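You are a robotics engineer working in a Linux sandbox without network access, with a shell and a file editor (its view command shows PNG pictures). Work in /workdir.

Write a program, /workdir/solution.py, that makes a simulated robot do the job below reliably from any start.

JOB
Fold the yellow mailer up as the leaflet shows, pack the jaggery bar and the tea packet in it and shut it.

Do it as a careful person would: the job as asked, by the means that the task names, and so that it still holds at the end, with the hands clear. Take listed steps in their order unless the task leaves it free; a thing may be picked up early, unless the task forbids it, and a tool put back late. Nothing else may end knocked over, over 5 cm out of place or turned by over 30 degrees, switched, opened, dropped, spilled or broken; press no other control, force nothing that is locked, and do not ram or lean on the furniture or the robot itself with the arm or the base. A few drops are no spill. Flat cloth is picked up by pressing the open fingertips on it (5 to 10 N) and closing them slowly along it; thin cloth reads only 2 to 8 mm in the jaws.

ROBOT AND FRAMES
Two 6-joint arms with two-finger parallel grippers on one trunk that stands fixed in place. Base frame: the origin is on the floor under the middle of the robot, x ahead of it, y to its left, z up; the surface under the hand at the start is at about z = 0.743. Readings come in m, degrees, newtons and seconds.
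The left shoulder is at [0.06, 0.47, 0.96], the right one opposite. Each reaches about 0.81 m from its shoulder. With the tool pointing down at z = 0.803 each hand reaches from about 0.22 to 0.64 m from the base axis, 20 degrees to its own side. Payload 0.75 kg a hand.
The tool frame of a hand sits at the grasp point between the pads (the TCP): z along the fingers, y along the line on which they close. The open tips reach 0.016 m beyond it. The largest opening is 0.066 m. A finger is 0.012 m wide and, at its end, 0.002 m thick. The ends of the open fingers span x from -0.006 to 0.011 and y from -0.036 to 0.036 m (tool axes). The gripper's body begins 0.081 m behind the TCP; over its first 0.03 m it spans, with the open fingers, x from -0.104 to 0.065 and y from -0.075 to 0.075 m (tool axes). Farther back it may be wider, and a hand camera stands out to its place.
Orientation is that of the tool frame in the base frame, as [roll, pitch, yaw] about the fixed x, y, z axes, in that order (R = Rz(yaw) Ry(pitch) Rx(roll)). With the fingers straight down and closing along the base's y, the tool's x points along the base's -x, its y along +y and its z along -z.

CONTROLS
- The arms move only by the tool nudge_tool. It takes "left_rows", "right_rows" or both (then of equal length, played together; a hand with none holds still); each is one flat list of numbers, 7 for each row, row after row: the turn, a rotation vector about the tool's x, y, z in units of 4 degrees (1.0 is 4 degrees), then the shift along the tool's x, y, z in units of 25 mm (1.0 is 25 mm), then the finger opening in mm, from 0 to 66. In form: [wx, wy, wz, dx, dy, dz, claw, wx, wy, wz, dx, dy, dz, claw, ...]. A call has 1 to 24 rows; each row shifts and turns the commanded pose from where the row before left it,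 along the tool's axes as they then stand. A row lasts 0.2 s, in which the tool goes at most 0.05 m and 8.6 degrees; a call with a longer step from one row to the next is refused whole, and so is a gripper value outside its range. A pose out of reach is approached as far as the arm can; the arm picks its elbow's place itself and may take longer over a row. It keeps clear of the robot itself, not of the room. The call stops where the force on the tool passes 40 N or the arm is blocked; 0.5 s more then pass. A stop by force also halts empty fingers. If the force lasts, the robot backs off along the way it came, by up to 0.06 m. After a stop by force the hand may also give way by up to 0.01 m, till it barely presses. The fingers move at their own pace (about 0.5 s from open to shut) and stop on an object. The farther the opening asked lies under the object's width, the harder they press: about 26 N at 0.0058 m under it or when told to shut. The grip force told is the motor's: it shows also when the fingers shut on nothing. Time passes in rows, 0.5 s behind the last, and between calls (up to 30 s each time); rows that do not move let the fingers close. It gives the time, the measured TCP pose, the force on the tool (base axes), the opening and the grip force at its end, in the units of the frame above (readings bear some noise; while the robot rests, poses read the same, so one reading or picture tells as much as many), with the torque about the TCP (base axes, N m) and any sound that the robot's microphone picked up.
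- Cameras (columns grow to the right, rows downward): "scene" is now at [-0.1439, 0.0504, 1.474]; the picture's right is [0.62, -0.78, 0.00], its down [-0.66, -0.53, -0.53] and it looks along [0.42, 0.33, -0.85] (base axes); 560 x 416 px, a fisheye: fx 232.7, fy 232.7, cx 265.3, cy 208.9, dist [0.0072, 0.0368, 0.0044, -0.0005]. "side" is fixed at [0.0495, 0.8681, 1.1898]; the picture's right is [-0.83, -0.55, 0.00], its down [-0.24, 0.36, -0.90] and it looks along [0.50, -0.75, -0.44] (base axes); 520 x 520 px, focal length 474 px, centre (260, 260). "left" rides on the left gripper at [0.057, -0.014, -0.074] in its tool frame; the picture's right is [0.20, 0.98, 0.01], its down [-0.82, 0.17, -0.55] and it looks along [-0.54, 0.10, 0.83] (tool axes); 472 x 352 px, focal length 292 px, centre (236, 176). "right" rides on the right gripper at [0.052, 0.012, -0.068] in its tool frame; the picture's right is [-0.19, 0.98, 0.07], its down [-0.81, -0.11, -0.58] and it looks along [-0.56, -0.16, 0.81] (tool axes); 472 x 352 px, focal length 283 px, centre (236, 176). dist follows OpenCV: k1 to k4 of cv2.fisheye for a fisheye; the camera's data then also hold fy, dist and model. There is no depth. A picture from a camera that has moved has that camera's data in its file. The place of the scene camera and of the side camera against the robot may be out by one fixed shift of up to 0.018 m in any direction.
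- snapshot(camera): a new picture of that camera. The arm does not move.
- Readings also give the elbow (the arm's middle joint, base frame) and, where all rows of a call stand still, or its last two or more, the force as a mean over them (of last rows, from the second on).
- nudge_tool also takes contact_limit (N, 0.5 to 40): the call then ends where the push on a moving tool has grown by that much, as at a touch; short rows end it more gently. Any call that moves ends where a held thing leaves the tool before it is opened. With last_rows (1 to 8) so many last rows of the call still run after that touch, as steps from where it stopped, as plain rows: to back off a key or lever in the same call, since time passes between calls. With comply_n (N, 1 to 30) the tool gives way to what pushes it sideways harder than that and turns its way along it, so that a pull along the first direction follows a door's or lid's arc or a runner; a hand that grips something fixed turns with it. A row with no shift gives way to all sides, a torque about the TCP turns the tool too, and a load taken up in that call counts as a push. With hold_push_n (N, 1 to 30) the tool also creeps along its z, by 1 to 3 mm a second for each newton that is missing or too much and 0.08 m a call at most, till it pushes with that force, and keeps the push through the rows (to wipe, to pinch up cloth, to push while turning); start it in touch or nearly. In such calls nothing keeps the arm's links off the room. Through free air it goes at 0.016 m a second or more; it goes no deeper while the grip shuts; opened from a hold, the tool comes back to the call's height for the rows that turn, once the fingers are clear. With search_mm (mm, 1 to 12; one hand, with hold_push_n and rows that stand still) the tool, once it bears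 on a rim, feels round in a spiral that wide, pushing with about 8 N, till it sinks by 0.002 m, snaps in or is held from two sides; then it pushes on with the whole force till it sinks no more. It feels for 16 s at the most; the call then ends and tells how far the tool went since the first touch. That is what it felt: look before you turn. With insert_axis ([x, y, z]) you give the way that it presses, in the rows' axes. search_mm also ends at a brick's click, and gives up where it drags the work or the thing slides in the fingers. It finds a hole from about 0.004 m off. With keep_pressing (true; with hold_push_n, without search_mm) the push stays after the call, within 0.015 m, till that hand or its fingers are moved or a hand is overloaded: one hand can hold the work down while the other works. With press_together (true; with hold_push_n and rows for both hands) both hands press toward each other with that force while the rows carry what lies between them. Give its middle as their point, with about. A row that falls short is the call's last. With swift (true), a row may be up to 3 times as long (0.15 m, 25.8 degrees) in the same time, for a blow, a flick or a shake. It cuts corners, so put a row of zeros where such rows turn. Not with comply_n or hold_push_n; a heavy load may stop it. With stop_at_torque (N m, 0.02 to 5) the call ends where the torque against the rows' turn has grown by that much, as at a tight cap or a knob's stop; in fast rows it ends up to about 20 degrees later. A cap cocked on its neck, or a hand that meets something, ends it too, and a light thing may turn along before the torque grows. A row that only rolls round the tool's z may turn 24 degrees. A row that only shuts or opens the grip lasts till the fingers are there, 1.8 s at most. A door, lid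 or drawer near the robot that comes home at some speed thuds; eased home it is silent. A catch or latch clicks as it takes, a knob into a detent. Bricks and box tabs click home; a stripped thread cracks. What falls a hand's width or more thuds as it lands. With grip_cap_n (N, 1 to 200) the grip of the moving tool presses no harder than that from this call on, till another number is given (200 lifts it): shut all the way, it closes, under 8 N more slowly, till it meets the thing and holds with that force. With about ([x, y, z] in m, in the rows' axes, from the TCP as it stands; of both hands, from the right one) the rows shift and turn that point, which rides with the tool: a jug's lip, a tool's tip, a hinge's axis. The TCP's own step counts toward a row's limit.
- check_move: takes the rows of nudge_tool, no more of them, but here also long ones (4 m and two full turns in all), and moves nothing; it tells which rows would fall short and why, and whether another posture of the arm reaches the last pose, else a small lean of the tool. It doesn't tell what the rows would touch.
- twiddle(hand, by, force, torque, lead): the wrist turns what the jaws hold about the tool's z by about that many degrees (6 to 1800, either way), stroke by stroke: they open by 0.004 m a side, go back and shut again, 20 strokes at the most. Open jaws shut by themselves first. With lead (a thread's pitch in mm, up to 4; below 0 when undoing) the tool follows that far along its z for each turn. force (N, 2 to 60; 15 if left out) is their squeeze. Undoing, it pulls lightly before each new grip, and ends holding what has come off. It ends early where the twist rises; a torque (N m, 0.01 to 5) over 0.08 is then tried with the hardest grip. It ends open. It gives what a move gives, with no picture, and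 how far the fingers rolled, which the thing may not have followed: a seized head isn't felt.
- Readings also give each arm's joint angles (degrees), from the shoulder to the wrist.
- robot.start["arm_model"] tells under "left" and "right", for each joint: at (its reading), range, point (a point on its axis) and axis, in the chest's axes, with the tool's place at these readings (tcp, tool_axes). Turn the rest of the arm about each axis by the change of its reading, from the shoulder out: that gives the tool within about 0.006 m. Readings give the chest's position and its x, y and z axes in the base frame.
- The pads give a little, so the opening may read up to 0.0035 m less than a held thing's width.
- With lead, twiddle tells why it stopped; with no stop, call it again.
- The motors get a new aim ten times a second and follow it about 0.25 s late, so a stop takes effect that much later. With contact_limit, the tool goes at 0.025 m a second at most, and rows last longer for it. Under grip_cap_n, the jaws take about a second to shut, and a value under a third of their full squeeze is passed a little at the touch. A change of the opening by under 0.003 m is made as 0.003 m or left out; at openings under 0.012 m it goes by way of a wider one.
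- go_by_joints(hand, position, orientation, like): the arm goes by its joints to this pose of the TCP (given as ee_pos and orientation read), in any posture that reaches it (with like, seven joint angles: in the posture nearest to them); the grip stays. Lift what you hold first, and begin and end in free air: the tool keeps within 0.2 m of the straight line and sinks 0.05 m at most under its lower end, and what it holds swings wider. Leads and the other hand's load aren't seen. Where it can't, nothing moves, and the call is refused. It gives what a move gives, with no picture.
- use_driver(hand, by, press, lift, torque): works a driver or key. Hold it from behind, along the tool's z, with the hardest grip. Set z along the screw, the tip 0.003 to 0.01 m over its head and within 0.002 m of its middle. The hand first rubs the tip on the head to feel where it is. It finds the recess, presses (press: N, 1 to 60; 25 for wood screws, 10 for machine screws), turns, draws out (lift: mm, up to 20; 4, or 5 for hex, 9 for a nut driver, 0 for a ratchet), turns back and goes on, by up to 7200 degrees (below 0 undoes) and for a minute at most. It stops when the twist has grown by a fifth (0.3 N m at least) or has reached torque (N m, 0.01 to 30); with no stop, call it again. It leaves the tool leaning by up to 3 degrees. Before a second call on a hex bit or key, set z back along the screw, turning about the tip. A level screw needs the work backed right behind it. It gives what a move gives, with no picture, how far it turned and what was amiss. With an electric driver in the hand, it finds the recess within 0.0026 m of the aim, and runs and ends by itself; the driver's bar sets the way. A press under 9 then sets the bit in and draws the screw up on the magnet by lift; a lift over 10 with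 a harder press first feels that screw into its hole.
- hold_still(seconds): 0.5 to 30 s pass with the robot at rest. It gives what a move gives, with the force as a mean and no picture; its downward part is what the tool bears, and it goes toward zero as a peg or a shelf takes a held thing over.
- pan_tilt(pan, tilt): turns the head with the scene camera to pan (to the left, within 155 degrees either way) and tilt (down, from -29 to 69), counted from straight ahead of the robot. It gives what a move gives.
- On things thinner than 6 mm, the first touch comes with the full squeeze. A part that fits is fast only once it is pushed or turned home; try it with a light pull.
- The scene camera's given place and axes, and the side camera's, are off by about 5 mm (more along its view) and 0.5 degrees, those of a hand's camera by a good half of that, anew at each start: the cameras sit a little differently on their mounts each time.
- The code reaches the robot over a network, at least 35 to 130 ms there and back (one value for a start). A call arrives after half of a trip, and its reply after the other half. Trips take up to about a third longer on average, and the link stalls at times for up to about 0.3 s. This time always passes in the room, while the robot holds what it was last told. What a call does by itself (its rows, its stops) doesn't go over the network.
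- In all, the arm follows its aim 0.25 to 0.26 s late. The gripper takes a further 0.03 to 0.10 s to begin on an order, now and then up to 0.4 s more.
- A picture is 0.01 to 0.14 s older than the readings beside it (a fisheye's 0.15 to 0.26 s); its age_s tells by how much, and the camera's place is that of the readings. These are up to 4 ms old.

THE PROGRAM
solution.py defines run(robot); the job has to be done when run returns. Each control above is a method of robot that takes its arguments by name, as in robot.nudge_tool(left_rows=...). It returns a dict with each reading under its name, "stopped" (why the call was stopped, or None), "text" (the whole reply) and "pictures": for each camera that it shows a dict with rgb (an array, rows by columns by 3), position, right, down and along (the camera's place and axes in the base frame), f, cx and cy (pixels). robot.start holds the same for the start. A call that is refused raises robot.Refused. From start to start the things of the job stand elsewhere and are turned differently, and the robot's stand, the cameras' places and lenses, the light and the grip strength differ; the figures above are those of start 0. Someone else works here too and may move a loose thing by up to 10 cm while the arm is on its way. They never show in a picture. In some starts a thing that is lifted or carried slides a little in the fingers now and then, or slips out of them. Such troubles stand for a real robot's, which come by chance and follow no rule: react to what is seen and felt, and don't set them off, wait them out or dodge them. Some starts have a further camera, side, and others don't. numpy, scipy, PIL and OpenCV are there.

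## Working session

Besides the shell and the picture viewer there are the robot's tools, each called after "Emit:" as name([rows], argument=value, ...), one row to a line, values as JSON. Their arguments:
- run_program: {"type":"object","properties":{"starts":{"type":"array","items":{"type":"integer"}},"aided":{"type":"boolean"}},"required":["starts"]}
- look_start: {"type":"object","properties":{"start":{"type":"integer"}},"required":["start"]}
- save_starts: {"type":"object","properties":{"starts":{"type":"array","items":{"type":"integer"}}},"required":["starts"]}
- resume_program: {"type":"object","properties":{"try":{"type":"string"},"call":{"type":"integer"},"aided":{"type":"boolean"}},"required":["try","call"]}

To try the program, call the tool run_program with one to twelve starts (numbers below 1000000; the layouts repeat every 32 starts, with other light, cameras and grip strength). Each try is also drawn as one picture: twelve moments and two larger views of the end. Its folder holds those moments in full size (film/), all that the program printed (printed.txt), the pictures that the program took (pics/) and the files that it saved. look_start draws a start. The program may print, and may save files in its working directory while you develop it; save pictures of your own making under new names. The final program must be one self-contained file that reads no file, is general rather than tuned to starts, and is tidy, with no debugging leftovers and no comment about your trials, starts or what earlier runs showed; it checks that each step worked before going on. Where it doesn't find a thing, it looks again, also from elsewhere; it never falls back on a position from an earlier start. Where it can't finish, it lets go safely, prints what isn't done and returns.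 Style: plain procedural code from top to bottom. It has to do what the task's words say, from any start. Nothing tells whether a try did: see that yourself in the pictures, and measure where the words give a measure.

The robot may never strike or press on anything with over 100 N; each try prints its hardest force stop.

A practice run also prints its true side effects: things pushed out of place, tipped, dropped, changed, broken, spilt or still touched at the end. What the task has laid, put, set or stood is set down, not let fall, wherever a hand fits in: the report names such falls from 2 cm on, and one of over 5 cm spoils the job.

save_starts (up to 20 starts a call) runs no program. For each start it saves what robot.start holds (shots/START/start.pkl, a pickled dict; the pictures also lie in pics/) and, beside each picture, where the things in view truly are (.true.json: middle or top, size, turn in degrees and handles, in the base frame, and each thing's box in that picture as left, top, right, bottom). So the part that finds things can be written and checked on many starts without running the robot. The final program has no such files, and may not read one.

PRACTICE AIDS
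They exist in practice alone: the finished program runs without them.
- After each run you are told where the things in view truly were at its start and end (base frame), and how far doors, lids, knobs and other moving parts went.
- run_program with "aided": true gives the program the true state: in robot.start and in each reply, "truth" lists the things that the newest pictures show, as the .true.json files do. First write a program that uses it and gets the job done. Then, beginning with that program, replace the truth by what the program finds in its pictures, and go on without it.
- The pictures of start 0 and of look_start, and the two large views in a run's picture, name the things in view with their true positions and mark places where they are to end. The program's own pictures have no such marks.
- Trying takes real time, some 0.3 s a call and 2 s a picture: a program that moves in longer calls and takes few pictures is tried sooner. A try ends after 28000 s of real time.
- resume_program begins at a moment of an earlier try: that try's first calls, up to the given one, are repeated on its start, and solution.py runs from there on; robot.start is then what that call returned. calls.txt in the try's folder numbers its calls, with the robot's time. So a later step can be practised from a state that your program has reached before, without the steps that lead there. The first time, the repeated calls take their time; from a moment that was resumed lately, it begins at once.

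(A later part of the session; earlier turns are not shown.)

Emit:
run_program(starts=[146,147,148,149,150,151,153,154,155,157,158,160], aided=true)

```text
start 146: the program ran to its end; ended at 1078 s after 565 calls; force stops 0; side effects: none; picture: runs/064_start146/film.png
truly, at the start (base frame, m): yellow mailer middle [0.366, 0.247, 0.732], turned -89.0 degrees; jaggery bar middle [0.367, -0.158, 0.745], turned -45.0 degrees; yellow mailer inside top [0.37, 0.247, 0.734], turned -89.0 degrees; tea packet middle [0.351, -0.247, 0.745], turned 173.0 degrees; yellow mailer back wall middle [0.457, 0.248, 0.732], turned to -0.0 degrees (shut 90.0, open 0.0); yellow mailer front wall middle [0.274, 0.245, 0.732], turned to 0.0 degrees (shut 90.0, open 0.0); yellow mailer right outer wall middle [0.368, 0.121, 0.732], turned to -0.0 degrees (shut 90.0, open 0.0); parcel tray middle [0.359, -0.203, 0.737], turned -10.0 degrees; yellow mailer right back ear middle [0.458, 0.132, 0.732], turned to 0.0 degrees (shut 90.0, open 0.0); yellow mailer left outer wall middle [0.363, 0.373, 0.732], turned to -0.0 degrees (shut 90.0, open 0.0); yellow mailer right front ear middle [0.278, 0.129, 0.732], turned to -0.0 degrees (shut 90.0, open 0.0); yellow mailer right wall top middle [0.369, 0.085, 0.732], turned to 0.0 degrees (shut 90.0, open 0.0); yellow mailer left back ear middle [0.453, 0.364, 0.732], turned to 0.0 degrees (shut 90.0, open 0.0); yellow mailer left front ear middle [0.273, 0.361, 0.732], turned to -0.0 degrees (shut 90.0, open 0.0); yellow mailer lid middle [0.547, 0.25, 0.732], turned to -0.0 degrees (shut 90.0, open 0.0); yellow mailer left wall top middle [0.362, 0.408, 0.732], turned to 0.0 degrees (shut 90.0, open 0.0)
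truly, at the end (base frame, m): yellow mailer middle [0.33, 0.066, 0.732], turned -14.0 degrees; jaggery bar middle [0.336, 0.084, 0.744], turned -13.0 degrees; yellow mailer inside top [0.331, 0.07, 0.734], turned -14.0 degrees; tea packet middle [0.34, 0.084, 0.765], turned 168.0 degrees; parcel tray middle [0.359, -0.203, 0.737], turned -10.0 degrees; napkin middle [0.621, -0.346, 0.754], its own corners [[0.621, -0.328, 0.731], [0.615, -0.447, 0.739], [0.653, -0.461, 0.731], [0.692, -0.226, 0.731]], 30% lying open; yellow mailer back wall middle [0.344, 0.123, 0.765], turned to 91.2 degrees (shut 90.0, open 0.0); yellow mailer left back ear middle [0.25, 0.119, 0.763], turned to 89.5 degrees (shut 90.0, open 0.0); yellow mailer left wall top middle [0.242, 0.088, 0.798], turned to 77.9 degrees (shut 90.0, open 0.0); yellow mailer left lid wing middle [0.255, 0.085, 0.771], turned to 101.6 degrees (shut 90.0, open 0.0); yellow mailer left inner wall middle [0.246, 0.087, 0.767], turned to 101.3 degrees (shut 90.0, open 0.0); yellow mailer left outer wall middle [0.239, 0.089, 0.765], turned to 89.7 degrees (shut 90.0, open 0.0); yellow mailer lid middle [0.33, 0.066, 0.795], turned to 91.1 degrees (shut 90.0, open 0.0); yellow mailer right back ear middle [0.425, 0.075, 0.763], turned to 89.5 degrees (shut 90.0, open 0.0)
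truly, parts that move: yellow mailer back wall turns from 90 (shut) to 0 (open) degrees: -0 at the start, -0 to 152.3 on the way, 91.2 at the end; yellow mailer front wall turns from 90 (shut) to 0 (open) degrees: 0 at the start, 0 to 102.7 on the way, 87.4 at the end; yellow mailer right outer wall turns from 90 (shut) to 0 (open) degrees: -0 at the start, -0 to 90.4 on the way, 89.6 at the end; yellow mailer right back ear turns from 90 (shut) to 0 (open) degrees: 0 at the start, -45.4 to 172 on the way, 89.5 at the end; yellow mailer left outer wall turns from 90 (shut) to 0 (open) degrees: -0 at the start, -0 to 90.4 on the way, 89.7 at the end; yellow mailer right front ear turns from 90 (shut) to 0 (open) degrees: -0 at the start, -0 to 172 on the way, 89.5 at the end; yellow mailer right wall top turns from 90 (shut) to 0 (open) degrees: 0 at the start, -0.1 to 97.9 on the way, 80.8 at the end; yellow mailer left back ear turns from 90 (shut) to 0 (open) degrees: 0 at the start, -40.3 to 172 on the way, 89.5 at the end
Trouble in raising the front wall: the front wall did not come up
Trouble in raising the front wall: the front wall did not come up
The mailer is folded, packed and shut.

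start 147: the program ran to its end; ended at 941 s after 472 calls; force stops 0; side effects: none; picture: runs/064_start147/film.png
truly, at the start (base frame, m): yellow mailer middle [0.31, 0.192, 0.732], turned -58.0 degrees; jaggery bar middle [0.311, -0.166, 0.745], turned -61.0 degrees; yellow mailer inside top [0.313, 0.194, 0.733], turned -58.0 degrees; tea packet middle [0.39, -0.175, 0.744], turned -82.0 degrees; yellow mailer lid middle [0.463, 0.288, 0.732], turned to -0.0 degrees (shut 90.0, open 0.0); yellow mailer back wall middle [0.387, 0.241, 0.732], turned to -0.0 degrees (shut 90.0, open 0.0); yellow mailer left lid wing middle [0.408, 0.379, 0.732], turned to 0.0 degrees (shut 90.0, open 0.0); yellow mailer left back ear middle [0.324, 0.338, 0.732], turned to 0.0 degrees (shut 90.0, open 0.0); yellow mailer right lid wing middle [0.52, 0.199, 0.732], turned to 0.0 degrees (shut 90.0, open 0.0); yellow mailer tuck flap middle [0.537, 0.334, 0.732], turned to -0.0 degrees (shut 90.0, open 0.0); yellow mailer right back ear middle [0.448, 0.141, 0.732], turned to 0.0 degrees (shut 90.0, open 0.0); yellow mailer left outer wall middle [0.243, 0.299, 0.732], turned to -0.0 degrees (shut 90.0, open 0.0); yellow mailer right outer wall middle [0.377, 0.085, 0.732], turned to -0.0 degrees (shut 90.0, open 0.0); yellow mailer left wall top middle [0.224, 0.329, 0.732], turned to 0.0 degrees (shut 90.0, open 0.0); yellow mailer right front ear middle [0.295, 0.046, 0.732], turned to -0.0 degrees (shut 90.0, open 0.0); yellow mailer right wall top middle [0.396, 0.055, 0.732], turned to 0.0 degrees (shut 90.0, open 0.0)
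truly, at the end (base frame, m): yellow mailer middle [0.383, 0.078, 0.732], turned 20.0 degrees; jaggery bar middle [0.378, 0.094, 0.744], turned 21.0 degrees; yellow mailer inside top [0.382, 0.082, 0.733], turned 20.0 degrees; tea packet middle [0.376, 0.094, 0.764], turned 21.0 degrees; napkin middle [0.562, -0.315, 0.753], its own corners [[0.561, -0.296, 0.731], [0.558, -0.415, 0.739], [0.596, -0.428, 0.731], [0.63, -0.193, 0.731]], 30% lying open; parcel tray middle [0.357, -0.174, 0.737], turned -100.0 degrees; yellow mailer back wall middle [0.363, 0.133, 0.764], turned to 91.1 degrees (shut 90.0, open 0.0); yellow mailer right back ear middle [0.457, 0.139, 0.762], turned to 89.5 degrees (shut 90.0, open 0.0); yellow mailer right wall top middle [0.468, 0.109, 0.797], turned to 79.9 degrees (shut 90.0, open 0.0); yellow mailer right lid wing middle [0.456, 0.105, 0.771], turned to 99.5 degrees (shut 90.0, open 0.0); yellow mailer lid middle [0.383, 0.078, 0.794], turned to 91.3 degrees (shut 90.0, open 0.0); yellow mailer right inner wall middle [0.464, 0.107, 0.766], turned to 99.4 degrees (shut 90.0, open 0.0); yellow mailer right outer wall middle [0.471, 0.11, 0.765], turned to 89.7 degrees (shut 90.0, open 0.0); yellow mailer left back ear middle [0.287, 0.078, 0.762], turned to 89.5 degrees (shut 90.0, open 0.0)
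truly, parts that move: yellow mailer lid turns from 90 (shut) to 0 (open) degrees: -0 at the start, -45 to 91.3 on the way, 91.3 at the end; yellow mailer back wall turns from 90 (shut) to 0 (open) degrees: -0 at the start, -0 to 151.6 on the way, 91.1 at the end; yellow mailer left lid wing turns from 90 (shut) to 0 (open) degrees: 0 at the start, -7.7 to 172 on the way, 92.4 at the end; yellow mailer left back ear turns from 90 (shut) to 0 (open) degrees: 0 at the start, -39.2 to 172 on the way, 89.5 at the end; yellow mailer right lid wing turns from 90 (shut) to 0 (open) degrees: 0 at the start, 0 to 172 on the way, 99.5 at the end; yellow mailer tuck flap turns from 90 (shut) to 0 (open) degrees: -0 at the start, -0 to 122.8 on the way, 88.3 at the end; yellow mailer right back ear turns from 90 (shut) to 0 (open) degrees: 0 at the start, -42.9 to 172 on the way, 89.5 at the end; yellow mailer left outer wall turns from 90 (shut) to 0 (open) degrees: -0 at the start, -0 to 90.4 on the way, 89.7 at the end
The mailer is folded, packed and shut.

start 148: the program ran to its end; ended at 1058 s after 556 calls; force stops 0; side effects: none; picture: runs/064_start148/film.png
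truly, at the start (base frame, m): yellow mailer middle [0.344, 0.024, 0.747], turned -95.0 degrees; jaggery bar middle [0.394, -0.294, 0.759], turned 180.0 degrees; yellow mailer inside top [0.348, 0.024, 0.748], turned -95.0 degrees; tea packet middle [0.391, -0.382, 0.759], turned -1.0 degrees; yellow mailer back wall middle [0.435, 0.017, 0.747], turned to -0.0 degrees (shut 90.0, open 0.0); yellow mailer right outer wall middle [0.334, -0.102, 0.747], turned to -0.0 degrees (shut 90.0, open 0.0); yellow mailer front wall middle [0.253, 0.031, 0.747], turned to 0.0 degrees (shut 90.0, open 0.0); yellow mailer right back ear middle [0.425, -0.099, 0.747], turned to 0.0 degrees (shut 90.0, open 0.0); yellow mailer right front ear middle [0.245, -0.085, 0.747], turned to -0.0 degrees (shut 90.0, open 0.0); yellow mailer right wall top middle [0.331, -0.137, 0.747], turned to 0.0 degrees (shut 90.0, open 0.0); yellow mailer left outer wall middle [0.354, 0.15, 0.747], turned to -0.0 degrees (shut 90.0, open 0.0); yellow mailer left back ear middle [0.443, 0.133, 0.747], turned to 0.0 degrees (shut 90.0, open 0.0); yellow mailer right inner wall middle [0.328, -0.173, 0.747], turned to 0.0 degrees (shut 90.0, open 0.0); yellow mailer lid middle [0.525, 0.009, 0.747], turned to -0.0 degrees (shut 90.0, open 0.0); yellow mailer left front ear middle [0.263, 0.147, 0.747], turned to -0.0 degrees (shut 90.0, open 0.0); parcel tray middle [0.395, -0.356, 0.752], turned 179.0 degrees
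truly, at the end (base frame, m): yellow mailer middle [0.359, 0.051, 0.747], turned 0.0 degrees; jaggery bar middle [0.364, 0.069, 0.758], turned -180.0 degrees; yellow mailer inside top [0.359, 0.055, 0.748], turned 0.0 degrees; tea packet middle [0.363, 0.07, 0.777], turned 0.0 degrees; parcel tray middle [0.396, -0.358, 0.752], turned 179.0 degrees; napkin middle [0.607, -0.52, 0.768], its own corners [[0.608, -0.502, 0.746], [0.595, -0.62, 0.754], [0.632, -0.637, 0.746], [0.684, -0.404, 0.746]], 30% lying open; yellow mailer back wall middle [0.359, 0.109, 0.78], turned to 91.0 degrees (shut 90.0, open 0.0); yellow mailer left back ear middle [0.269, 0.084, 0.778], turned to 89.5 degrees (shut 90.0, open 0.0); yellow mailer right back ear middle [0.449, 0.082, 0.778], turned to 89.5 degrees (shut 90.0, open 0.0); yellow mailer lid middle [0.359, 0.051, 0.81], turned to 91.3 degrees (shut 90.0, open 0.0); yellow mailer left wall top middle [0.269, 0.052, 0.813], turned to 79.6 degrees (shut 90.0, open 0.0)
truly, parts that move: yellow mailer back wall turns from 90 (shut) to 0 (open) degrees: -0 at the start, -0 to 152.5 on the way, 91 at the end; yellow mailer right outer wall turns from 90 (shut) to 0 (open) degrees: -0 at the start, -0 to 90 on the way, 89.7 at the end; yellow mailer front wall turns from 90 (shut) to 0 (open) degrees: 0 at the start, 0 to 103.1 on the way, 89.3 at the end; yellow mailer right back ear turns from 90 (shut) to 0 (open) degrees: 0 at the start, -46.3 to 172 on the way, 89.5 at the end; yellow mailer right front ear turns from 90 (shut) to 0 (open) degrees: -0 at the start, -0 to 172 on the way, 89.5 at the end; yellow mailer right wall top turns from 90 (shut) to 0 (open) degrees: 0 at the start, -0.5 to 98 on the way, 80.2 at the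 end; yellow mailer left outer wall turns from 90 (shut) to 0 (open) degrees: -0 at the start, -0.2 to 90.4 on the way, 89.7 at the end; yellow mailer left back ear turns from 90 (shut) to 0 (open) degrees: 0 at the start, -41.4 to 172 on the way, 89.5 at the end
Trouble in raising the back wall: the lid did not come up
Trouble in closing the right side: the right side's tabs do not hold
The mailer is folded, packed and shut.

start 149: the program ran to its end; ended at 895 s after 456 calls; force stops 0; side effects: none; picture: runs/064_start149/film.png
truly, at the start (base frame, m): yellow mailer middle [0.335, 0.229, 0.739], turned -90.0 degrees; jaggery bar middle [0.493, -0.194, 0.752], turned 59.0 degrees; yellow mailer inside top [0.339, 0.229, 0.741], turned -90.0 degrees; tea packet middle [0.403, -0.139, 0.752], turned 67.0 degrees; yellow mailer left back ear middle [0.424, 0.345, 0.739], turned to 0.0 degrees (shut 90.0, open 0.0); yellow mailer left outer wall middle [0.334, 0.355, 0.739], turned to -0.0 degrees (shut 90.0, open 0.0); yellow mailer left lid wing middle [0.516, 0.336, 0.739], turned to 0.0 degrees (shut 90.0, open 0.0); parcel tray middle [0.453, -0.17, 0.744], turned 59.0 degrees; yellow mailer back wall middle [0.427, 0.229, 0.739], turned to -0.0 degrees (shut 90.0, open 0.0); yellow mailer right inner wall middle [0.336, 0.031, 0.739], turned to 0.0 degrees (shut 90.0, open 0.0); yellow mailer left wall top middle [0.334, 0.39, 0.739], turned to 0.0 degrees (shut 90.0, open 0.0); yellow mailer left inner wall middle [0.334, 0.426, 0.739], turned to 0.0 degrees (shut 90.0, open 0.0); yellow mailer lid middle [0.516, 0.23, 0.739], turned to -0.0 degrees (shut 90.0, open 0.0); yellow mailer right wall top middle [0.336, 0.067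, 0.739], turned to 0.0 degrees (shut 90.0, open 0.0); yellow mailer left front ear middle [0.244, 0.344, 0.739], turned to -0.0 degrees (shut 90.0, open 0.0); yellow mailer right outer wall middle [0.336, 0.103, 0.739], turned to -0.0 degrees (shut 90.0, open 0.0)
truly, at the end (base frame, m): yellow mailer middle [0.343, 0.048, 0.739], turned -8.0 degrees; jaggery bar middle [0.346, 0.061, 0.751], turned 172.0 degrees; yellow mailer inside top [0.343, 0.052, 0.741], turned -8.0 degrees; tea packet middle [0.347, 0.063, 0.772], turned 172.0 degrees; napkin middle [0.616, -0.354, 0.761], its own corners [[0.616, -0.335, 0.739], [0.609, -0.454, 0.746], [0.647, -0.468, 0.739], [0.687, -0.234, 0.739]], 30% lying open; parcel tray middle [0.453, -0.17, 0.744], turned 59.0 degrees; yellow mailer back wall middle [0.351, 0.106, 0.772], turned to 91.2 degrees (shut 90.0, open 0.0); yellow mailer left back ear middle [0.258, 0.091, 0.77], turned to 89.5 degrees (shut 90.0, open 0.0); yellow mailer left wall top middle [0.253, 0.06, 0.805], turned to 79.8 degrees (shut 90.0, open 0.0); yellow mailer lid middle [0.343, 0.048, 0.802], turned to 91.1 degrees (shut 90.0, open 0.0); yellow mailer left lid wing middle [0.267, 0.058, 0.779], turned to 103.2 degrees (shut 90.0, open 0.0); yellow mailer right back ear middle [0.436, 0.068, 0.77], turned to 89.5 degrees (shut 90.0, open 0.0); yellow mailer left inner wall middle [0.257, 0.059, 0.774], turned to 99.5 degrees (shut 90.0, open 0.0)
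truly, parts that move: yellow mailer left back ear turns from 90 (shut) to 0 (open) degrees: 0 at the start, -40 to 172 on the way, 89.5 at the end; yellow mailer left outer wall turns from 90 (shut) to 0 (open) degrees: -0 at the start, -0 to 90.4 on the way, 89.7 at the end; yellow mailer left lid wing turns from 90 (shut) to 0 (open) degrees: 0 at the start, -5.6 to 172 on the way, 103.2 at the end; yellow mailer back wall turns from 90 (shut) to 0 (open) degrees: -0 at the start, -0.1 to 152.1 on the way, 91.2 at the end; yellow mailer right inner wall turns from 90 (shut) to 0 (open) degrees: 0 at the start, 0 to 110.6 on the way, 100.8 at the end; yellow mailer left wall top turns from 90 (shut) to 0 (open) degrees: 0 at the start, 0 to 97.8 on the way, 79.8 at the end; yellow mailer left inner wall turns from 90 (shut) to 0 (open) degrees: 0 at the start, 0 to 110.6 on the way, 99.5 at the end; yellow mailer lid turns from 90 (shut) to 0 (open) degrees: -0 at the start, -39.8 to 91.2 on the way, 91.1 at the end
The mailer is folded, packed and shut.

start 150: the program ran to its end; ended at 887 s after 451 calls; force stops 0; side effects: none; picture: runs/064_start150/film.png
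truly, at the start (base frame, m): yellow mailer middle [0.326, 0.049, 0.751], turned -82.0 degrees; jaggery bar middle [0.306, -0.35, 0.763], turned 163.0 degrees; yellow mailer inside top [0.33, 0.049, 0.753], turned -82.0 degrees; tea packet middle [0.349, -0.274, 0.765], turned 0.0 degrees; yellow mailer back wall middle [0.417, 0.061, 0.751], turned to -0.0 degrees (shut 90.0, open 0.0); yellow mailer right outer wall middle [0.343, -0.076, 0.751], turned to -0.0 degrees (shut 90.0, open 0.0); yellow mailer front wall middle [0.236, 0.036, 0.751], turned to 0.0 degrees (shut 90.0, open 0.0); yellow mailer right back ear middle [0.431, -0.055, 0.751], turned to 0.0 degrees (shut 90.0, open 0.0); yellow mailer left outer wall middle [0.309, 0.173, 0.751], turned to -0.0 degrees (shut 90.0, open 0.0); yellow mailer left back ear middle [0.4, 0.176, 0.751], turned to 0.0 degrees (shut 90.0, open 0.0); yellow mailer right wall top middle [0.348, -0.112, 0.751], turned to 0.0 degrees (shut 90.0, open 0.0); yellow mailer right front ear middle [0.252, -0.079, 0.751], turned to -0.0 degrees (shut 90.0, open 0.0); yellow mailer lid middle [0.506, 0.073, 0.751], turned to -0.0 degrees (shut 90.0, open 0.0); yellow mailer left front ear middle [0.221, 0.152, 0.751], turned to -0.0 degrees (shut 90.0, open 0.0); yellow mailer left wall top middle [0.304, 0.209, 0.751], turned to 0.0 degrees (shut 90.0, open 0.0); parcel tray middle [0.334, -0.304, 0.756], turned -13.0 degrees
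truly, at the end (base frame, m): yellow mailer middle [0.36, 0.051, 0.751], turned 0.0 degrees; jaggery bar middle [0.358, 0.069, 0.762], turned -179.0 degrees; yellow mailer inside top [0.359, 0.055, 0.753], turned 0.0 degrees; tea packet middle [0.358, 0.068, 0.783], turned -179.0 degrees; parcel tray middle [0.334, -0.304, 0.756], turned -13.0 degrees; napkin middle [0.53, -0.529, 0.773], its own corners [[0.534, -0.51, 0.751], [0.508, -0.626, 0.758], [0.542, -0.647, 0.751], [0.62, -0.422, 0.751]], 30% lying open; yellow mailer back wall middle [0.359, 0.11, 0.784], turned to 90.9 degrees (shut 90.0, open 0.0); yellow mailer left back ear middle [0.269, 0.083, 0.782], turned to 89.5 degrees (shut 90.0, open 0.0); yellow mailer right back ear middle [0.449, 0.084, 0.782], turned to 89.5 degrees (shut 90.0, open 0.0); yellow mailer lid middle [0.36, 0.052, 0.814], turned to 91.4 degrees (shut 90.0, open 0.0); yellow mailer left wall top middle [0.269, 0.051, 0.817], turned to 79.3 degrees (shut 90.0, open 0.0)
truly, parts that move: yellow mailer back wall turns from 90 (shut) to 0 (open) degrees: -0 at the start, -0 to 152.1 on the way, 90.9 at the end; yellow mailer right outer wall turns from 90 (shut) to 0 (open) degrees: -0 at the start, -0 to 90.4 on the way, 89.7 at the end; yellow mailer front wall turns from 90 (shut) to 0 (open) degrees: 0 at the start, 0 to 102.3 on the way, 89.4 at the end; yellow mailer right back ear turns from 90 (shut) to 0 (open) degrees: 0 at the start, -44.8 to 172 on the way, 89.5 at the end; yellow mailer left outer wall turns from 90 (shut) to 0 (open) degrees: -0 at the start, -0.2 to 90.4 on the way, 89.7 at the end; yellow mailer left back ear turns from 90 (shut) to 0 (open) degrees: 0 at the start, -40.4 to 172 on the way,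 89.5 at the end; yellow mailer right wall top turns from 90 (shut) to 0 (open) degrees: 0 at the start, -0.5 to 98 on the way, 80.2 at the end; yellow mailer right front ear turns from 90 (shut) to 0 (open) degrees: -0 at the start, -0 to 172 on the way, 89.5 at the end
Trouble in closing the left side: the jaws missed the wall
The mailer is folded, packed and shut.

start 151: the program ran to its end; ended at 878 s after 453 calls; force stops 0; side effects: none; picture: runs/064_start151/film.png
truly, at the start (base frame, m): yellow mailer middle [0.321, 0.22, 0.749], turned -70.0 degrees; jaggery bar middle [0.372, -0.221, 0.761], turned -53.0 degrees; yellow mailer inside top [0.324, 0.221, 0.75], turned -70.0 degrees; tea packet middle [0.419, -0.165, 0.761], turned 127.0 degrees; yellow mailer back wall middle [0.406, 0.252, 0.749], turned to -0.0 degrees (shut 90.0, open 0.0); yellow mailer right back ear middle [0.445, 0.142, 0.749], turned to 0.0 degrees (shut 90.0, open 0.0); yellow mailer right outer wall middle [0.364, 0.102, 0.749], turned to -0.0 degrees (shut 90.0, open 0.0); yellow mailer right wall top middle [0.377, 0.068, 0.749], turned to 0.0 degrees (shut 90.0, open 0.0); yellow mailer front wall middle [0.235, 0.188, 0.749], turned to 0.0 degrees (shut 90.0, open 0.0); yellow mailer right front ear middle [0.276, 0.079, 0.749], turned to -0.0 degrees (shut 90.0, open 0.0); yellow mailer right inner wall middle [0.389, 0.035, 0.749], turned to 0.0 degrees (shut 90.0, open 0.0); yellow mailer lid middle [0.491, 0.283, 0.749], turned to -0.0 degrees (shut 90.0, open 0.0); yellow mailer right lid wing middle [0.528, 0.184, 0.749], turned to 0.0 degrees (shut 90.0, open 0.0); yellow mailer left back ear middle [0.365, 0.36, 0.749], turned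 to 0.0 degrees (shut 90.0, open 0.0); yellow mailer left outer wall middle [0.277, 0.338, 0.749], turned to -0.0 degrees (shut 90.0, open 0.0); yellow mailer left front ear middle [0.196, 0.297, 0.749], turned to -0.0 degrees (shut 90.0, open 0.0)
truly, at the end (base frame, m): yellow mailer middle [0.344, 0.047, 0.749], turned -8.0 degrees; jaggery bar middle [0.346, 0.065, 0.76], turned -7.0 degrees; yellow mailer inside top [0.344, 0.051, 0.75], turned -8.0 degrees; tea packet middle [0.344, 0.064, 0.779], turned 172.0 degrees; napkin middle [0.53, -0.415, 0.77], its own corners [[0.532, -0.396, 0.748], [0.512, -0.514, 0.755], [0.548, -0.532, 0.748], [0.615, -0.304, 0.748]], 30% lying open; parcel tray middle [0.402, -0.188, 0.753], turned -42.0 degrees; yellow mailer back wall middle [0.352, 0.105, 0.781], turned to 91.2 degrees (shut 90.0, open 0.0); yellow mailer left back ear middle [0.259, 0.091, 0.779], turned to 89.5 degrees (shut 90.0, open 0.0); yellow mailer left wall top middle [0.254, 0.06, 0.814], turned to 80.2 degrees (shut 90.0, open 0.0); yellow mailer lid middle [0.344, 0.047, 0.811], turned to 91.1 degrees (shut 90.0, open 0.0); yellow mailer left lid wing middle [0.268, 0.058, 0.788], turned to 102.6 degrees (shut 90.0, open 0.0)
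truly, parts that move: yellow mailer back wall turns from 90 (shut) to 0 (open) degrees: -0 at the start, -0 to 152 on the way, 91.2 at the end; yellow mailer right back ear turns from 90 (shut) to 0 (open) degrees: 0 at the start, -44.1 to 172 on the way, 89.5 at the end; yellow mailer right outer wall turns from 90 (shut) to 0 (open) degrees: -0 at the start, -0 to 90.4 on the way, 89.7 at the end; yellow mailer right wall top turns from 90 (shut) to 0 (open) degrees: 0 at the start, -0.5 to 98.1 on the way, 80 at the end; yellow mailer front wall turns from 90 (shut) to 0 (open) degrees: 0 at the start, 0 to 102.4 on the way, 89.2 at the end; yellow mailer right front ear turns from 90 (shut) to 0 (open) degrees: -0 at the start, -0 to 172 on the way, 89.5 at the end; yellow mailer right inner wall turns from 90 (shut) to 0 (open) degrees: 0 at the start, 0 to 110 on the way, 99.3 at the end; yellow mailer lid turns from 90 (shut) to 0 (open) degrees: -0 at the start, -45.1 to 91.2 on the way, 91.1 at the end
The mailer is folded, packed and shut.

start 153: the program ran to its end; ended at 885 s after 458 calls; force stops 0; side effects: none; picture: runs/064_start153/film.png
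truly, at the start (base frame, m): yellow mailer middle [0.357, 0.295, 0.735], turned -82.0 degrees; jaggery bar middle [0.426, -0.229, 0.749], turned -2.0 degrees; yellow mailer inside top [0.361, 0.295, 0.737], turned -82.0 degrees; tea packet middle [0.43, -0.124, 0.748], turned 176.0 degrees; yellow mailer back wall middle [0.447, 0.307, 0.735], turned to -0.0 degrees (shut 90.0, open 0.0); yellow mailer lid middle [0.536, 0.32, 0.735], turned to -0.0 degrees (shut 90.0, open 0.0); yellow mailer right back ear middle [0.462, 0.192, 0.735], turned to 0.0 degrees (shut 90.0, open 0.0); yellow mailer left back ear middle [0.43, 0.422, 0.735], turned to 0.0 degrees (shut 90.0, open 0.0); yellow mailer right lid wing middle [0.552, 0.215, 0.735], turned to 0.0 degrees (shut 90.0, open 0.0); yellow mailer left lid wing middle [0.522, 0.425, 0.735], turned to 0.0 degrees (shut 90.0, open 0.0); yellow mailer right outer wall middle [0.374, 0.17, 0.735], turned to -0.0 degrees (shut 90.0, open 0.0); yellow mailer left outer wall middle [0.339, 0.419, 0.735], turned to -0.0 degrees (shut 90.0, open 0.0); parcel tray middle [0.419, -0.185, 0.74], turned -4.0 degrees; yellow mailer front wall middle [0.266, 0.282, 0.735], turned to 0.0 degrees (shut 90.0, open 0.0); yellow mailer right wall top middle [0.379, 0.134, 0.735], turned to 0.0 degrees (shut 90.0, open 0.0); yellow mailer tuck flap middle [0.622, 0.332, 0.735], turned to -0.0 degrees (shut 90.0, open 0.0)
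truly, at the end (base frame, m): yellow mailer middle [0.322, 0.065, 0.735], turned 0.0 degrees; jaggery bar middle [0.324, 0.08, 0.748], turned 1.0 degrees; yellow mailer inside top [0.322, 0.069, 0.737], turned 0.0 degrees; tea packet middle [0.323, 0.082, 0.769], turned -179.0 degrees; napkin middle [0.592, -0.311, 0.757], its own corners [[0.592, -0.292, 0.734], [0.586, -0.411, 0.742], [0.624, -0.426, 0.734], [0.663, -0.191, 0.734]], 30% lying open; parcel tray middle [0.419, -0.185, 0.74], turned -4.0 degrees; yellow mailer back wall middle [0.322, 0.124, 0.768], turned to 91.1 degrees (shut 90.0, open 0.0); yellow mailer left back ear middle [0.232, 0.097, 0.766], turned to 89.5 degrees (shut 90.0, open 0.0); yellow mailer right back ear middle [0.412, 0.098, 0.766], turned to 89.5 degrees (shut 90.0, open 0.0); yellow mailer lid middle [0.322, 0.066, 0.798], turned to 91.2 degrees (shut 90.0, open 0.0); yellow mailer left wall top middle [0.232, 0.065, 0.801], turned to 79.4 degrees (shut 90.0, open 0.0); yellow mailer right wall top middle [0.412, 0.066, 0.801], turned to 80.8 degrees (shut 90.0, open 0.0); yellow mailer left lid wing middle [0.246, 0.066, 0.775], turned to 103.3 degrees (shut 90.0, open 0.0); yellow mailer right lid wing middle [0.4, 0.066, 0.774], turned to 99.1 degrees (shut 90.0, open 0.0)
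truly, parts that move: yellow mailer back wall turns from 90 (shut) to 0 (open) degrees: -0 at the start, -0 to 152.2 on the way, 91.1 at the end; yellow mailer lid turns from 90 (shut) to 0 (open) degrees: -0 at the start, -44.8 to 91.2 on the way, 91.2 at the end; yellow mailer right back ear turns from 90 (shut) to 0 (open) degrees: 0 at the start, -45 to 172 on the way, 89.5 at the end; yellow mailer left back ear turns from 90 (shut) to 0 (open) degrees: 0 at the start, -40.2 to 172 on the way, 89.5 at the end; yellow mailer right lid wing turns from 90 (shut) to 0 (open) degrees: 0 at the start, 0 to 172 on the way, 99.1 at the end; yellow mailer left lid wing turns from 90 (shut) to 0 (open) degrees: 0 at the start, -4 to 172 on the way, 103.3 at the end; yellow mailer right outer wall turns from 90 (shut) to 0 (open) degrees: -0 at the start, -0 to 90.4 on the way, 89.6 at the end; yellow mailer left outer wall turns from 90 (shut) to 0 (open) degrees: -0 at the start, -0 to 90.4 on the way, 89.7 at the end
The mailer is folded, packed and shut.

start 154: the program ran to its end; ended at 969 s after 488 calls; force stops 0; side effects: none; picture: runs/064_start154/film.png
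truly, at the start (base frame, m): yellow mailer middle [0.382, 0.149, 0.745], turned -75.0 degrees; jaggery bar middle [0.522, -0.239, 0.757], turned 60.0 degrees; yellow mailer inside top [0.385, 0.15, 0.747], turned -75.0 degrees; tea packet middle [0.443, -0.193, 0.757], turned -120.0 degrees; yellow mailer front wall middle [0.293, 0.126, 0.745], turned to 0.0 degrees (shut 90.0, open 0.0); yellow mailer right front ear middle [0.324, 0.014, 0.745], turned to -0.0 degrees (shut 90.0, open 0.0); yellow mailer right outer wall middle [0.414, 0.028, 0.745], turned to -0.0 degrees (shut 90.0, open 0.0); yellow mailer left front ear middle [0.265, 0.239, 0.745], turned to -0.0 degrees (shut 90.0, open 0.0); yellow mailer back wall middle [0.47, 0.173, 0.745], turned to -0.0 degrees (shut 90.0, open 0.0); yellow mailer right wall top middle [0.423, -0.007, 0.745], turned to 0.0 degrees (shut 90.0, open 0.0); yellow mailer left outer wall middle [0.35, 0.271, 0.745], turned to -0.0 degrees (shut 90.0, open 0.0); yellow mailer right back ear middle [0.498, 0.06, 0.745], turned to 0.0 degrees (shut 90.0, open 0.0); yellow mailer right inner wall middle [0.432, -0.041, 0.745], turned to 0.0 degrees (shut 90.0, open 0.0); yellow mailer left wall top middle [0.341, 0.306, 0.745], turned to 0.0 degrees (shut 90.0, open 0.0); yellow mailer left back ear middle [0.439, 0.285, 0.745], turned to 0.0 degrees (shut 90.0, open 0.0); yellow mailer left inner wall middle [0.332, 0.34, 0.745], turned to 0.0 degrees (shut 90.0, open 0.0)
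truly, at the end (base frame, m): yellow mailer middle [0.364, 0.054, 0.745], turned -1.0 degrees; jaggery bar middle [0.363, 0.073, 0.756], turned 179.0 degrees; yellow mailer inside top [0.364, 0.058, 0.747], turned -1.0 degrees; tea packet middle [0.363, 0.072, 0.776], turned -1.0 degrees; napkin middle [0.589, -0.42, 0.767], its own corners [[0.592, -0.402, 0.744], [0.569, -0.518, 0.752], [0.603, -0.538, 0.744], [0.677, -0.312, 0.744]], 30% lying open; parcel tray middle [0.483, -0.216, 0.75], turned 60.0 degrees; yellow mailer back wall middle [0.365, 0.112, 0.778], turned to 90.9 degrees (shut 90.0, open 0.0); yellow mailer left back ear middle [0.275, 0.088, 0.776], turned to 89.5 degrees (shut 90.0, open 0.0); yellow mailer right back ear middle [0.455, 0.084, 0.776], turned to 89.5 degrees (shut 90.0, open 0.0); yellow mailer lid middle [0.364, 0.054, 0.808], turned to 91.4 degrees (shut 90.0, open 0.0); yellow mailer left wall top middle [0.274, 0.056, 0.811], turned to 77.7 degrees (shut 90.0, open 0.0)
truly, parts that move: yellow mailer front wall turns from 90 (shut) to 0 (open) degrees: 0 at the start, 0 to 103.1 on the way, 87.6 at the end; yellow mailer right front ear turns from 90 (shut) to 0 (open) degrees: -0 at the start, -0 to 172 on the way, 89.5 at the end; yellow mailer right outer wall turns from 90 (shut) to 0 (open) degrees: -0 at the start, -0 to 90.4 on the way, 89.6 at the end; yellow mailer left front ear turns from 90 (shut) to 0 (open) degrees: -0 at the start, -0 to 172 on the way, 89.5 at the end; yellow mailer back wall turns from 90 (shut) to 0 (open) degrees: -0 at the start, -0 to 152.2 on the way, 90.9 at the end; yellow mailer right wall top turns from 90 (shut) to 0 (open) degrees: 0 at the start, -0.5 to 97.9 on the way, 80.5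 at the end; yellow mailer left outer wall turns from 90 (shut) to 0 (open) degrees: -0 at the start, -0 to 90.4 on the way, 89.7 at the end; yellow mailer right back ear turns from 90 (shut) to 0 (open) degrees: 0 at the start, -45.2 to 172 on the way, 89.5 at the end
Trouble in closing the left side: the left side's tabs do not hold
The mailer is folded, packed and shut.

start 155: the program ran to its end; ended at 881 s after 454 calls; force stops 0; side effects: none; picture: runs/064_start155/film.png
truly, at the start (base frame, m): yellow mailer middle [0.336, 0.082, 0.736], turned -88.0 degrees; jaggery bar middle [0.556, -0.275, 0.748], turned -155.0 degrees; yellow mailer inside top [0.34, 0.082, 0.738], turned -88.0 degrees; tea packet middle [0.45, -0.282, 0.749], turned -86.0 degrees; yellow mailer right inner wall middle [0.344, -0.115, 0.736], turned to 0.0 degrees (shut 90.0, open 0.0); yellow mailer right wall top middle [0.342, -0.079, 0.736], turned to 0.0 degrees (shut 90.0, open 0.0); yellow mailer front wall middle [0.245, 0.079, 0.736], turned to 0.0 degrees (shut 90.0, open 0.0); parcel tray middle [0.507, -0.273, 0.741], turned -77.0 degrees; yellow mailer right outer wall middle [0.341, -0.044, 0.736], turned to -0.0 degrees (shut 90.0, open 0.0); yellow mailer right back ear middle [0.431, -0.03, 0.736], turned to 0.0 degrees (shut 90.0, open 0.0); yellow mailer left front ear middle [0.242, 0.195, 0.736], turned to -0.0 degrees (shut 90.0, open 0.0); yellow mailer right front ear middle [0.251, -0.037, 0.736], turned to -0.0 degrees (shut 90.0, open 0.0); yellow mailer left outer wall middle [0.331, 0.208, 0.736], turned to -0.0 degrees (shut 90.0, open 0.0); yellow mailer back wall middle [0.428, 0.086, 0.736], turned to -0.0 degrees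 (shut 90.0, open 0.0); yellow mailer left wall top middle [0.33, 0.244, 0.736], turned to 0.0 degrees (shut 90.0, open 0.0); yellow mailer right lid wing middle [0.522, -0.017, 0.736], turned to 0.0 degrees (shut 90.0, open 0.0)
truly, at the end (base frame, m): yellow mailer middle [0.361, 0.049, 0.736], turned 0.0 degrees; jaggery bar middle [0.362, 0.067, 0.747], turned 0.0 degrees; yellow mailer inside top [0.361, 0.053, 0.738], turned 0.0 degrees; tea packet middle [0.363, 0.067, 0.767], turned 0.0 degrees; napkin middle [0.606, -0.497, 0.758], its own corners [[0.607, -0.478, 0.736], [0.597, -0.597, 0.743], [0.634, -0.612, 0.736], [0.681, -0.379, 0.736]], 30% lying open; parcel tray middle [0.507, -0.273, 0.741], turned -77.0 degrees; yellow mailer back wall middle [0.361, 0.107, 0.769], turned to 91.1 degrees (shut 90.0, open 0.0); yellow mailer left back ear middle [0.271, 0.081, 0.767], turned to 89.6 degrees (shut 90.0, open 0.0); yellow mailer right back ear middle [0.451, 0.081, 0.767], turned to 89.5 degrees (shut 90.0, open 0.0); yellow mailer lid middle [0.361, 0.049, 0.799], turned to 91.2 degrees (shut 90.0, open 0.0)
truly, parts that move: yellow mailer right inner wall turns from 90 (shut) to 0 (open) degrees: 0 at the start, 0 to 109.9 on the way, 99.2 at the end; yellow mailer right wall top turns from 90 (shut) to 0 (open) degrees: 0 at the start, -0.5 to 98.1 on the way, 80.1 at the end; yellow mailer front wall turns from 90 (shut) to 0 (open) degrees: 0 at the start, 0 to 102.8 on the way, 88 at the end; yellow mailer right outer wall turns from 90 (shut) to 0 (open) degrees: -0 at the start, -0 to 90.4 on the way, 89.7 at the end; yellow mailer right back ear turns from 90 (shut) to 0 (open) degrees: 0 at the start, -45.7 to 172 on the way, 89.5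 at the end; yellow mailer left front ear turns from 90 (shut) to 0 (open) degrees: -0 at the start, -0 to 172 on the way, 89.5 at the end; yellow mailer right front ear turns from 90 (shut) to 0 (open) degrees: -0 at the start, -0 to 172 on the way, 89.5 at the end; yellow mailer left outer wall turns from 90 (shut) to 0 (open) degrees: -0 at the start, -0.2 to 90.4 on the way, 89.7 at the end
The mailer is folded, packed and shut.

start 157: the program ran to its end; ended at 957 s after 487 calls; force stops 0; side effects: none; picture: runs/064_start157/film.png
truly, at the start (base frame, m): yellow mailer middle [0.282, -0.01, 0.733], turned -48.0 degrees; jaggery bar middle [0.456, -0.327, 0.745], turned 91.0 degrees; yellow mailer inside top [0.285, -0.007, 0.735], turned -48.0 degrees; tea packet middle [0.361, -0.328, 0.746], turned -45.0 degrees; yellow mailer back wall middle [0.349, 0.052, 0.733], turned to -0.0 degrees (shut 90.0, open 0.0); yellow mailer right back ear middle [0.427, -0.035, 0.733], turned to 0.0 degrees (shut 90.0, open 0.0); yellow mailer lid middle [0.416, 0.113, 0.733], turned to -0.0 degrees (shut 90.0, open 0.0); yellow mailer left back ear middle [0.27, 0.137, 0.733], turned to 0.0 degrees (shut 90.0, open 0.0); yellow mailer right outer wall middle [0.367, -0.103, 0.733], turned to -0.0 degrees (shut 90.0, open 0.0); yellow mailer right lid wing middle [0.488, 0.035, 0.733], turned to 0.0 degrees (shut 90.0, open 0.0); parcel tray middle [0.409, -0.327, 0.738], turned 91.0 degrees; yellow mailer left lid wing middle [0.344, 0.191, 0.733], turned to 0.0 degrees (shut 90.0, open 0.0); yellow mailer left outer wall middle [0.197, 0.083, 0.733], turned to -0.0 degrees (shut 90.0, open 0.0); yellow mailer right wall top middle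 [0.391, -0.129, 0.733], turned to 0.0 degrees (shut 90.0, open 0.0); yellow mailer front wall middle [0.215, -0.071, 0.733], turned to 0.0 degrees (shut 90.0, open 0.0); yellow mailer tuck flap middle [0.479, 0.171, 0.733], turned to -0.0 degrees (shut 90.0, open 0.0)
truly, at the end (base frame, m): yellow mailer middle [0.362, 0.052, 0.733], turned 0.0 degrees; jaggery bar middle [0.365, 0.071, 0.745], turned -179.0 degrees; yellow mailer inside top [0.362, 0.056, 0.735], turned 0.0 degrees; tea packet middle [0.364, 0.067, 0.765], turned 1.0 degrees; parcel tray middle [0.409, -0.327, 0.738], turned 91.0 degrees; napkin middle [0.555, -0.473, 0.755], its own corners [[0.554, -0.454, 0.732], [0.552, -0.573, 0.74], [0.589, -0.587, 0.732], [0.623, -0.351, 0.732]], 30% lying open; yellow mailer back wall middle [0.362, 0.111, 0.766], turned to 91.2 degrees (shut 90.0, open 0.0); yellow mailer left back ear middle [0.271, 0.084, 0.764], turned to 89.6 degrees (shut 90.0, open 0.0); yellow mailer right back ear middle [0.452, 0.084, 0.764], turned to 89.5 degrees (shut 90.0, open 0.0); yellow mailer lid middle [0.362, 0.053, 0.796], turned to 91.1 degrees (shut 90.0, open 0.0); yellow mailer left wall top middle [0.271, 0.052, 0.799], turned to 74.9 degrees (shut 90.0, open 0.0)
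truly, parts that move: yellow mailer back wall turns from 90 (shut) to 0 (open) degrees: -0 at the start, -0 to 152.2 on the way, 91.2 at the end; yellow mailer right back ear turns from 90 (shut) to 0 (open) degrees: 0 at the start, -45 to 172 on the way, 89.5 at the end; yellow mailer lid turns from 90 (shut) to 0 (open) degrees: -0 at the start, -42.4 to 91.2 on the way, 91.1 at the end; yellow mailer left back ear turns from 90 (shut) to 0 (open) degrees: 0 at the start, -39.8 to 172 on the way, 89.6 at the end; yellow mailer right outer wall turns from 90 (shut) to 0 (open) degrees: -0 at the start, -0 to 90.4 on the way, 89.6 at the end; yellow mailer right lid wing turns from 90 (shut) to 0 (open) degrees: 0 at the start, 0 to 172 on the way, 99.6 at the end; yellow mailer left lid wing turns from 90 (shut) to 0 (open) degrees: 0 at the start, -9.5 to 172 on the way, 103.3 at the end; yellow mailer left outer wall turns from 90 (shut) to 0 (open) degrees: -0 at the start, -0.3 to 90.4 on the way, 89.8 at the end
Trouble in closing the right side: a pose is out of the left arm's reach
The mailer is folded, packed and shut.

start 158: the program ran to its end; ended at 886 s after 456 calls; force stops 0; side effects: tea mailer lid is still touched; tea mailer left dust is still touched; tea mailer right dust is still touched; picture: runs/064_start158/film.png
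truly, at the start (base frame, m): yellow mailer middle [0.314, 0.167, 0.743], turned -109.0 degrees; jaggery bar middle [0.4, -0.121, 0.756], turned 24.0 degrees; yellow mailer inside top [0.318, 0.166, 0.745], turned -109.0 degrees; tea packet middle [0.431, -0.224, 0.756], turned 4.0 degrees; yellow mailer back wall middle [0.401, 0.138, 0.743], turned to -0.0 degrees (shut 90.0, open 0.0); yellow mailer right outer wall middle [0.274, 0.048, 0.743], turned to -0.0 degrees (shut 90.0, open 0.0); yellow mailer front wall middle [0.228, 0.197, 0.743], turned to 0.0 degrees (shut 90.0, open 0.0); yellow mailer right back ear middle [0.362, 0.028, 0.743], turned to 0.0 degrees (shut 90.0, open 0.0); yellow mailer right wall top middle [0.262, 0.014, 0.743], turned to 0.0 degrees (shut 90.0, open 0.0); yellow mailer right front ear middle [0.192, 0.086, 0.743], turned to -0.0 degrees (shut 90.0, open 0.0); yellow mailer left outer wall middle [0.355, 0.287, 0.743], turned to -0.0 degrees (shut 90.0, open 0.0); yellow mailer left back ear middle [0.437, 0.249, 0.743], turned to 0.0 degrees (shut 90.0, open 0.0); yellow mailer lid middle [0.486, 0.109, 0.743], turned to -0.0 degrees (shut 90.0, open 0.0); yellow mailer right inner wall middle [0.251, -0.019, 0.743], turned to 0.0 degrees (shut 90.0, open 0.0); yellow mailer left front ear middle [0.266, 0.307, 0.743], turned to -0.0 degrees (shut 90.0, open 0.0); yellow mailer right lid wing middle [0.453, 0.008, 0.743], turned to 0.0 degrees (shut 90.0, open 0.0)
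truly, at the end (base frame, m): yellow mailer middle [0.384, 0.148, 0.744], turned -94.0 degrees; jaggery bar middle [0.4, -0.121, 0.756], turned 24.0 degrees; yellow mailer inside top [0.388, 0.148, 0.746], turned -94.0 degrees; tea packet middle [0.431, -0.224, 0.756], turned 4.0 degrees; yellow mailer left lid wing middle [0.465, 0.202, 0.864], turned to 172.0 degrees (shut 90.0, open 0.0); yellow mailer right lid wing middle [0.448, 0.041, 0.868], turned to 26.3 degrees (shut 90.0, open 0.0); yellow mailer lid middle [0.464, 0.144, 0.863], turned to -21.5 degrees (shut 90.0, open 0.0); yellow mailer left wall top middle [0.39, 0.239, 0.809], turned to 79.9 degrees (shut 90.0, open 0.0); yellow mailer left back ear middle [0.422, 0.236, 0.775], turned to 89.5 degrees (shut 90.0, open 0.0); yellow mailer tuck flap middle [0.466, 0.145, 0.938], turned to 62.8 degrees (shut 90.0, open 0.0); yellow mailer right back ear middle [0.411, 0.056, 0.777], turned to 89.5 degrees (shut 90.0, open 0.0); yellow mailer back wall middle [0.443, 0.145, 0.777], turned to 89.8 degrees (shut 90.0, open 0.0); yellow mailer right wall top middle [0.378, 0.059, 0.811], turned to 80.6 degrees (shut 90.0, open 0.0); yellow mailer left inner wall middle [0.389, 0.234, 0.778], turned to 99.4 degrees (shut 90.0, open 0.0); yellow mailer left outer wall middle [0.39, 0.242, 0.776], turned to 89.7 degrees (shut 90.0, open 0.0); yellow mailer right inner wall middle [0.379, 0.062, 0.78], turned to 98.7 degrees (shut 90.0, open 0.0)
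truly, parts that move: yellow mailer back wall turns from 90 (shut) to 0 (open) degrees: -0 at the start, -0 to 151.7 on the way, 89.8 at the end; yellow mailer right outer wall turns from 90 (shut) to 0 (open) degrees: -0 at the start, -0 to 90.4 on the way, 89.6 at the end; yellow mailer front wall turns from 90 (shut) to 0 (open) degrees: 0 at the start, 0 to 102 on the way, 90.4 at the end; yellow mailer right back ear turns from 90 (shut) to 0 (open) degrees: 0 at the start, -43.3 to 172 on the way, 89.5 at the end; yellow mailer right wall top turns from 90 (shut) to 0 (open) degrees: 0 at the start, -0.4 to 98.1 on the way, 80.6 at the end; yellow mailer right front ear turns from 90 (shut) to 0 (open) degrees: -0 at the start, -0 to 172 on the way, 89.5 at the end; yellow mailer left outer wall turns from 90 (shut) to 0 (open) degrees: -0 at the start, -0.2 to 90.4 on the way, 89.7 at the end; yellow mailer left back ear turns from 90 (shut) to 0 (open) degrees: 0 at the start, -38.7 to 172 on the way, 89.5 at the end
Trouble in folding the lid's flaps: a flap did not fold
Trouble in folding the lid's flaps: the mailer has been moved

start 160: the program ran to its end; ended at 938 s after 480 calls; force stops 0; side effects: none; picture: runs/064_start160/film.png
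truly, at the start (base frame, m): yellow mailer middle [0.395, 0.279, 0.744], turned -81.0 degrees; jaggery bar middle [0.553, -0.054, 0.756], turned -116.0 degrees; yellow mailer inside top [0.399, 0.28, 0.746], turned -81.0 degrees; tea packet middle [0.472, -0.056, 0.757], turned -105.0 degrees; yellow mailer left outer wall middle [0.376, 0.404, 0.744], turned to -0.0 degrees (shut 90.0, open 0.0); yellow mailer left wall top middle [0.371, 0.439, 0.744], turned to 0.0 degrees (shut 90.0, open 0.0); yellow mailer left back ear middle [0.467, 0.408, 0.744], turned to 0.0 degrees (shut 90.0, open 0.0); yellow mailer left inner wall middle [0.366, 0.474, 0.744], turned to 0.0 degrees (shut 90.0, open 0.0); yellow mailer right inner wall middle [0.425, 0.084, 0.744], turned to 0.0 degrees (shut 90.0, open 0.0); yellow mailer right front ear middle [0.323, 0.151, 0.744], turned to -0.0 degrees (shut 90.0, open 0.0); yellow mailer left front ear middle [0.289, 0.381, 0.744], turned to -0.0 degrees (shut 90.0, open 0.0); yellow mailer right wall top middle [0.419, 0.119, 0.744], turned to 0.0 degrees (shut 90.0, open 0.0); yellow mailer back wall middle [0.486, 0.293, 0.744], turned to -0.0 degrees (shut 90.0, open 0.0); yellow mailer right outer wall middle [0.414, 0.155, 0.744], turned to -0.0 degrees (shut 90.0, open 0.0); yellow mailer front wall middle [0.305, 0.266, 0.744], turned to 0.0 degrees (shut 90.0, open 0.0); yellow mailer left lid wing middle [0.559, 0.411, 0.744], turned to 0.0 degrees (shut 90.0, open 0.0)
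truly, at the end (base frame, m): yellow mailer middle [0.356, 0.082, 0.744], turned 6.0 degrees; jaggery bar middle [0.362, 0.097, 0.755], turned -173.0 degrees; yellow mailer inside top [0.356, 0.086, 0.746], turned 6.0 degrees; tea packet middle [0.357, 0.1, 0.775], turned -174.0 degrees; yellow mailer back wall middle [0.35, 0.14, 0.777], turned to 91.2 degrees (shut 90.0, open 0.0); yellow mailer right back ear middle [0.443, 0.123, 0.775], turned to 89.5 degrees (shut 90.0, open 0.0); yellow mailer left back ear middle [0.263, 0.104, 0.775], turned to 89.5 degrees (shut 90.0, open 0.0); yellow mailer lid middle [0.356, 0.082, 0.807], turned to 91.1 degrees (shut 90.0, open 0.0); yellow mailer right wall top middle [0.446, 0.091, 0.81], turned to 80.3 degrees (shut 90.0, open 0.0); yellow mailer right lid wing middle [0.434, 0.09, 0.783], turned to 98.6 degrees (shut 90.0, open 0.0); yellow mailer left wall top middle [0.267, 0.072, 0.81], turned to 79.7 degrees (shut 90.0, open 0.0); yellow mailer right inner wall middle [0.442, 0.09, 0.779], turned to 98.9 degrees (shut 90.0, open 0.0); yellow mailer right outer wall middle [0.449, 0.091, 0.777], turned to 89.7 degrees (shut 90.0, open 0.0); yellow mailer left lid wing middle [0.28, 0.074, 0.784], turned to 102.2 degrees (shut 90.0, open 0.0); yellow mailer left inner wall middle [0.27, 0.073, 0.779], turned to 99.5 degrees (shut 90.0, open 0.0); yellow mailer left outer wall middle [0.263, 0.072, 0.777], turned to 89.7 degrees (shut 90.0, open 0.0)
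truly, parts that move: yellow mailer left outer wall turns from 90 (shut) to 0 (open) degrees: -0 at the start, -0 to 90.4 on the way, 89.7 at the end; yellow mailer left wall top turns from 90 (shut) to 0 (open) degrees: 0 at the start, 0 to 97.6 on the way, 79.7 at the end; yellow mailer left back ear turns from 90 (shut) to 0 (open) degrees: 0 at the start, -38.5 to 172 on the way, 89.5 at the end; yellow mailer left inner wall turns from 90 (shut) to 0 (open) degrees: 0 at the start, 0 to 110.3 on the way, 99.5 at the end; yellow mailer right inner wall turns from 90 (shut) to 0 (open) degrees: 0 at the start, 0 to 109.1 on the way, 98.9 at the end; yellow mailer right front ear turns from 90 (shut) to 0 (open) degrees: -0 at the start, -0 to 172 on the way, 89.5 at the end; yellow mailer left front ear turns from 90 (shut) to 0 (open) degrees: -0 at the start, -0 to 172 on the way, 89.5 at the end; yellow mailer right wall top turns from 90 (shut) to 0 (open) degrees: 0 at the start, -0.4 to 98.1 on the way, 80.3 at the end
The mailer is folded, packed and shut.
```

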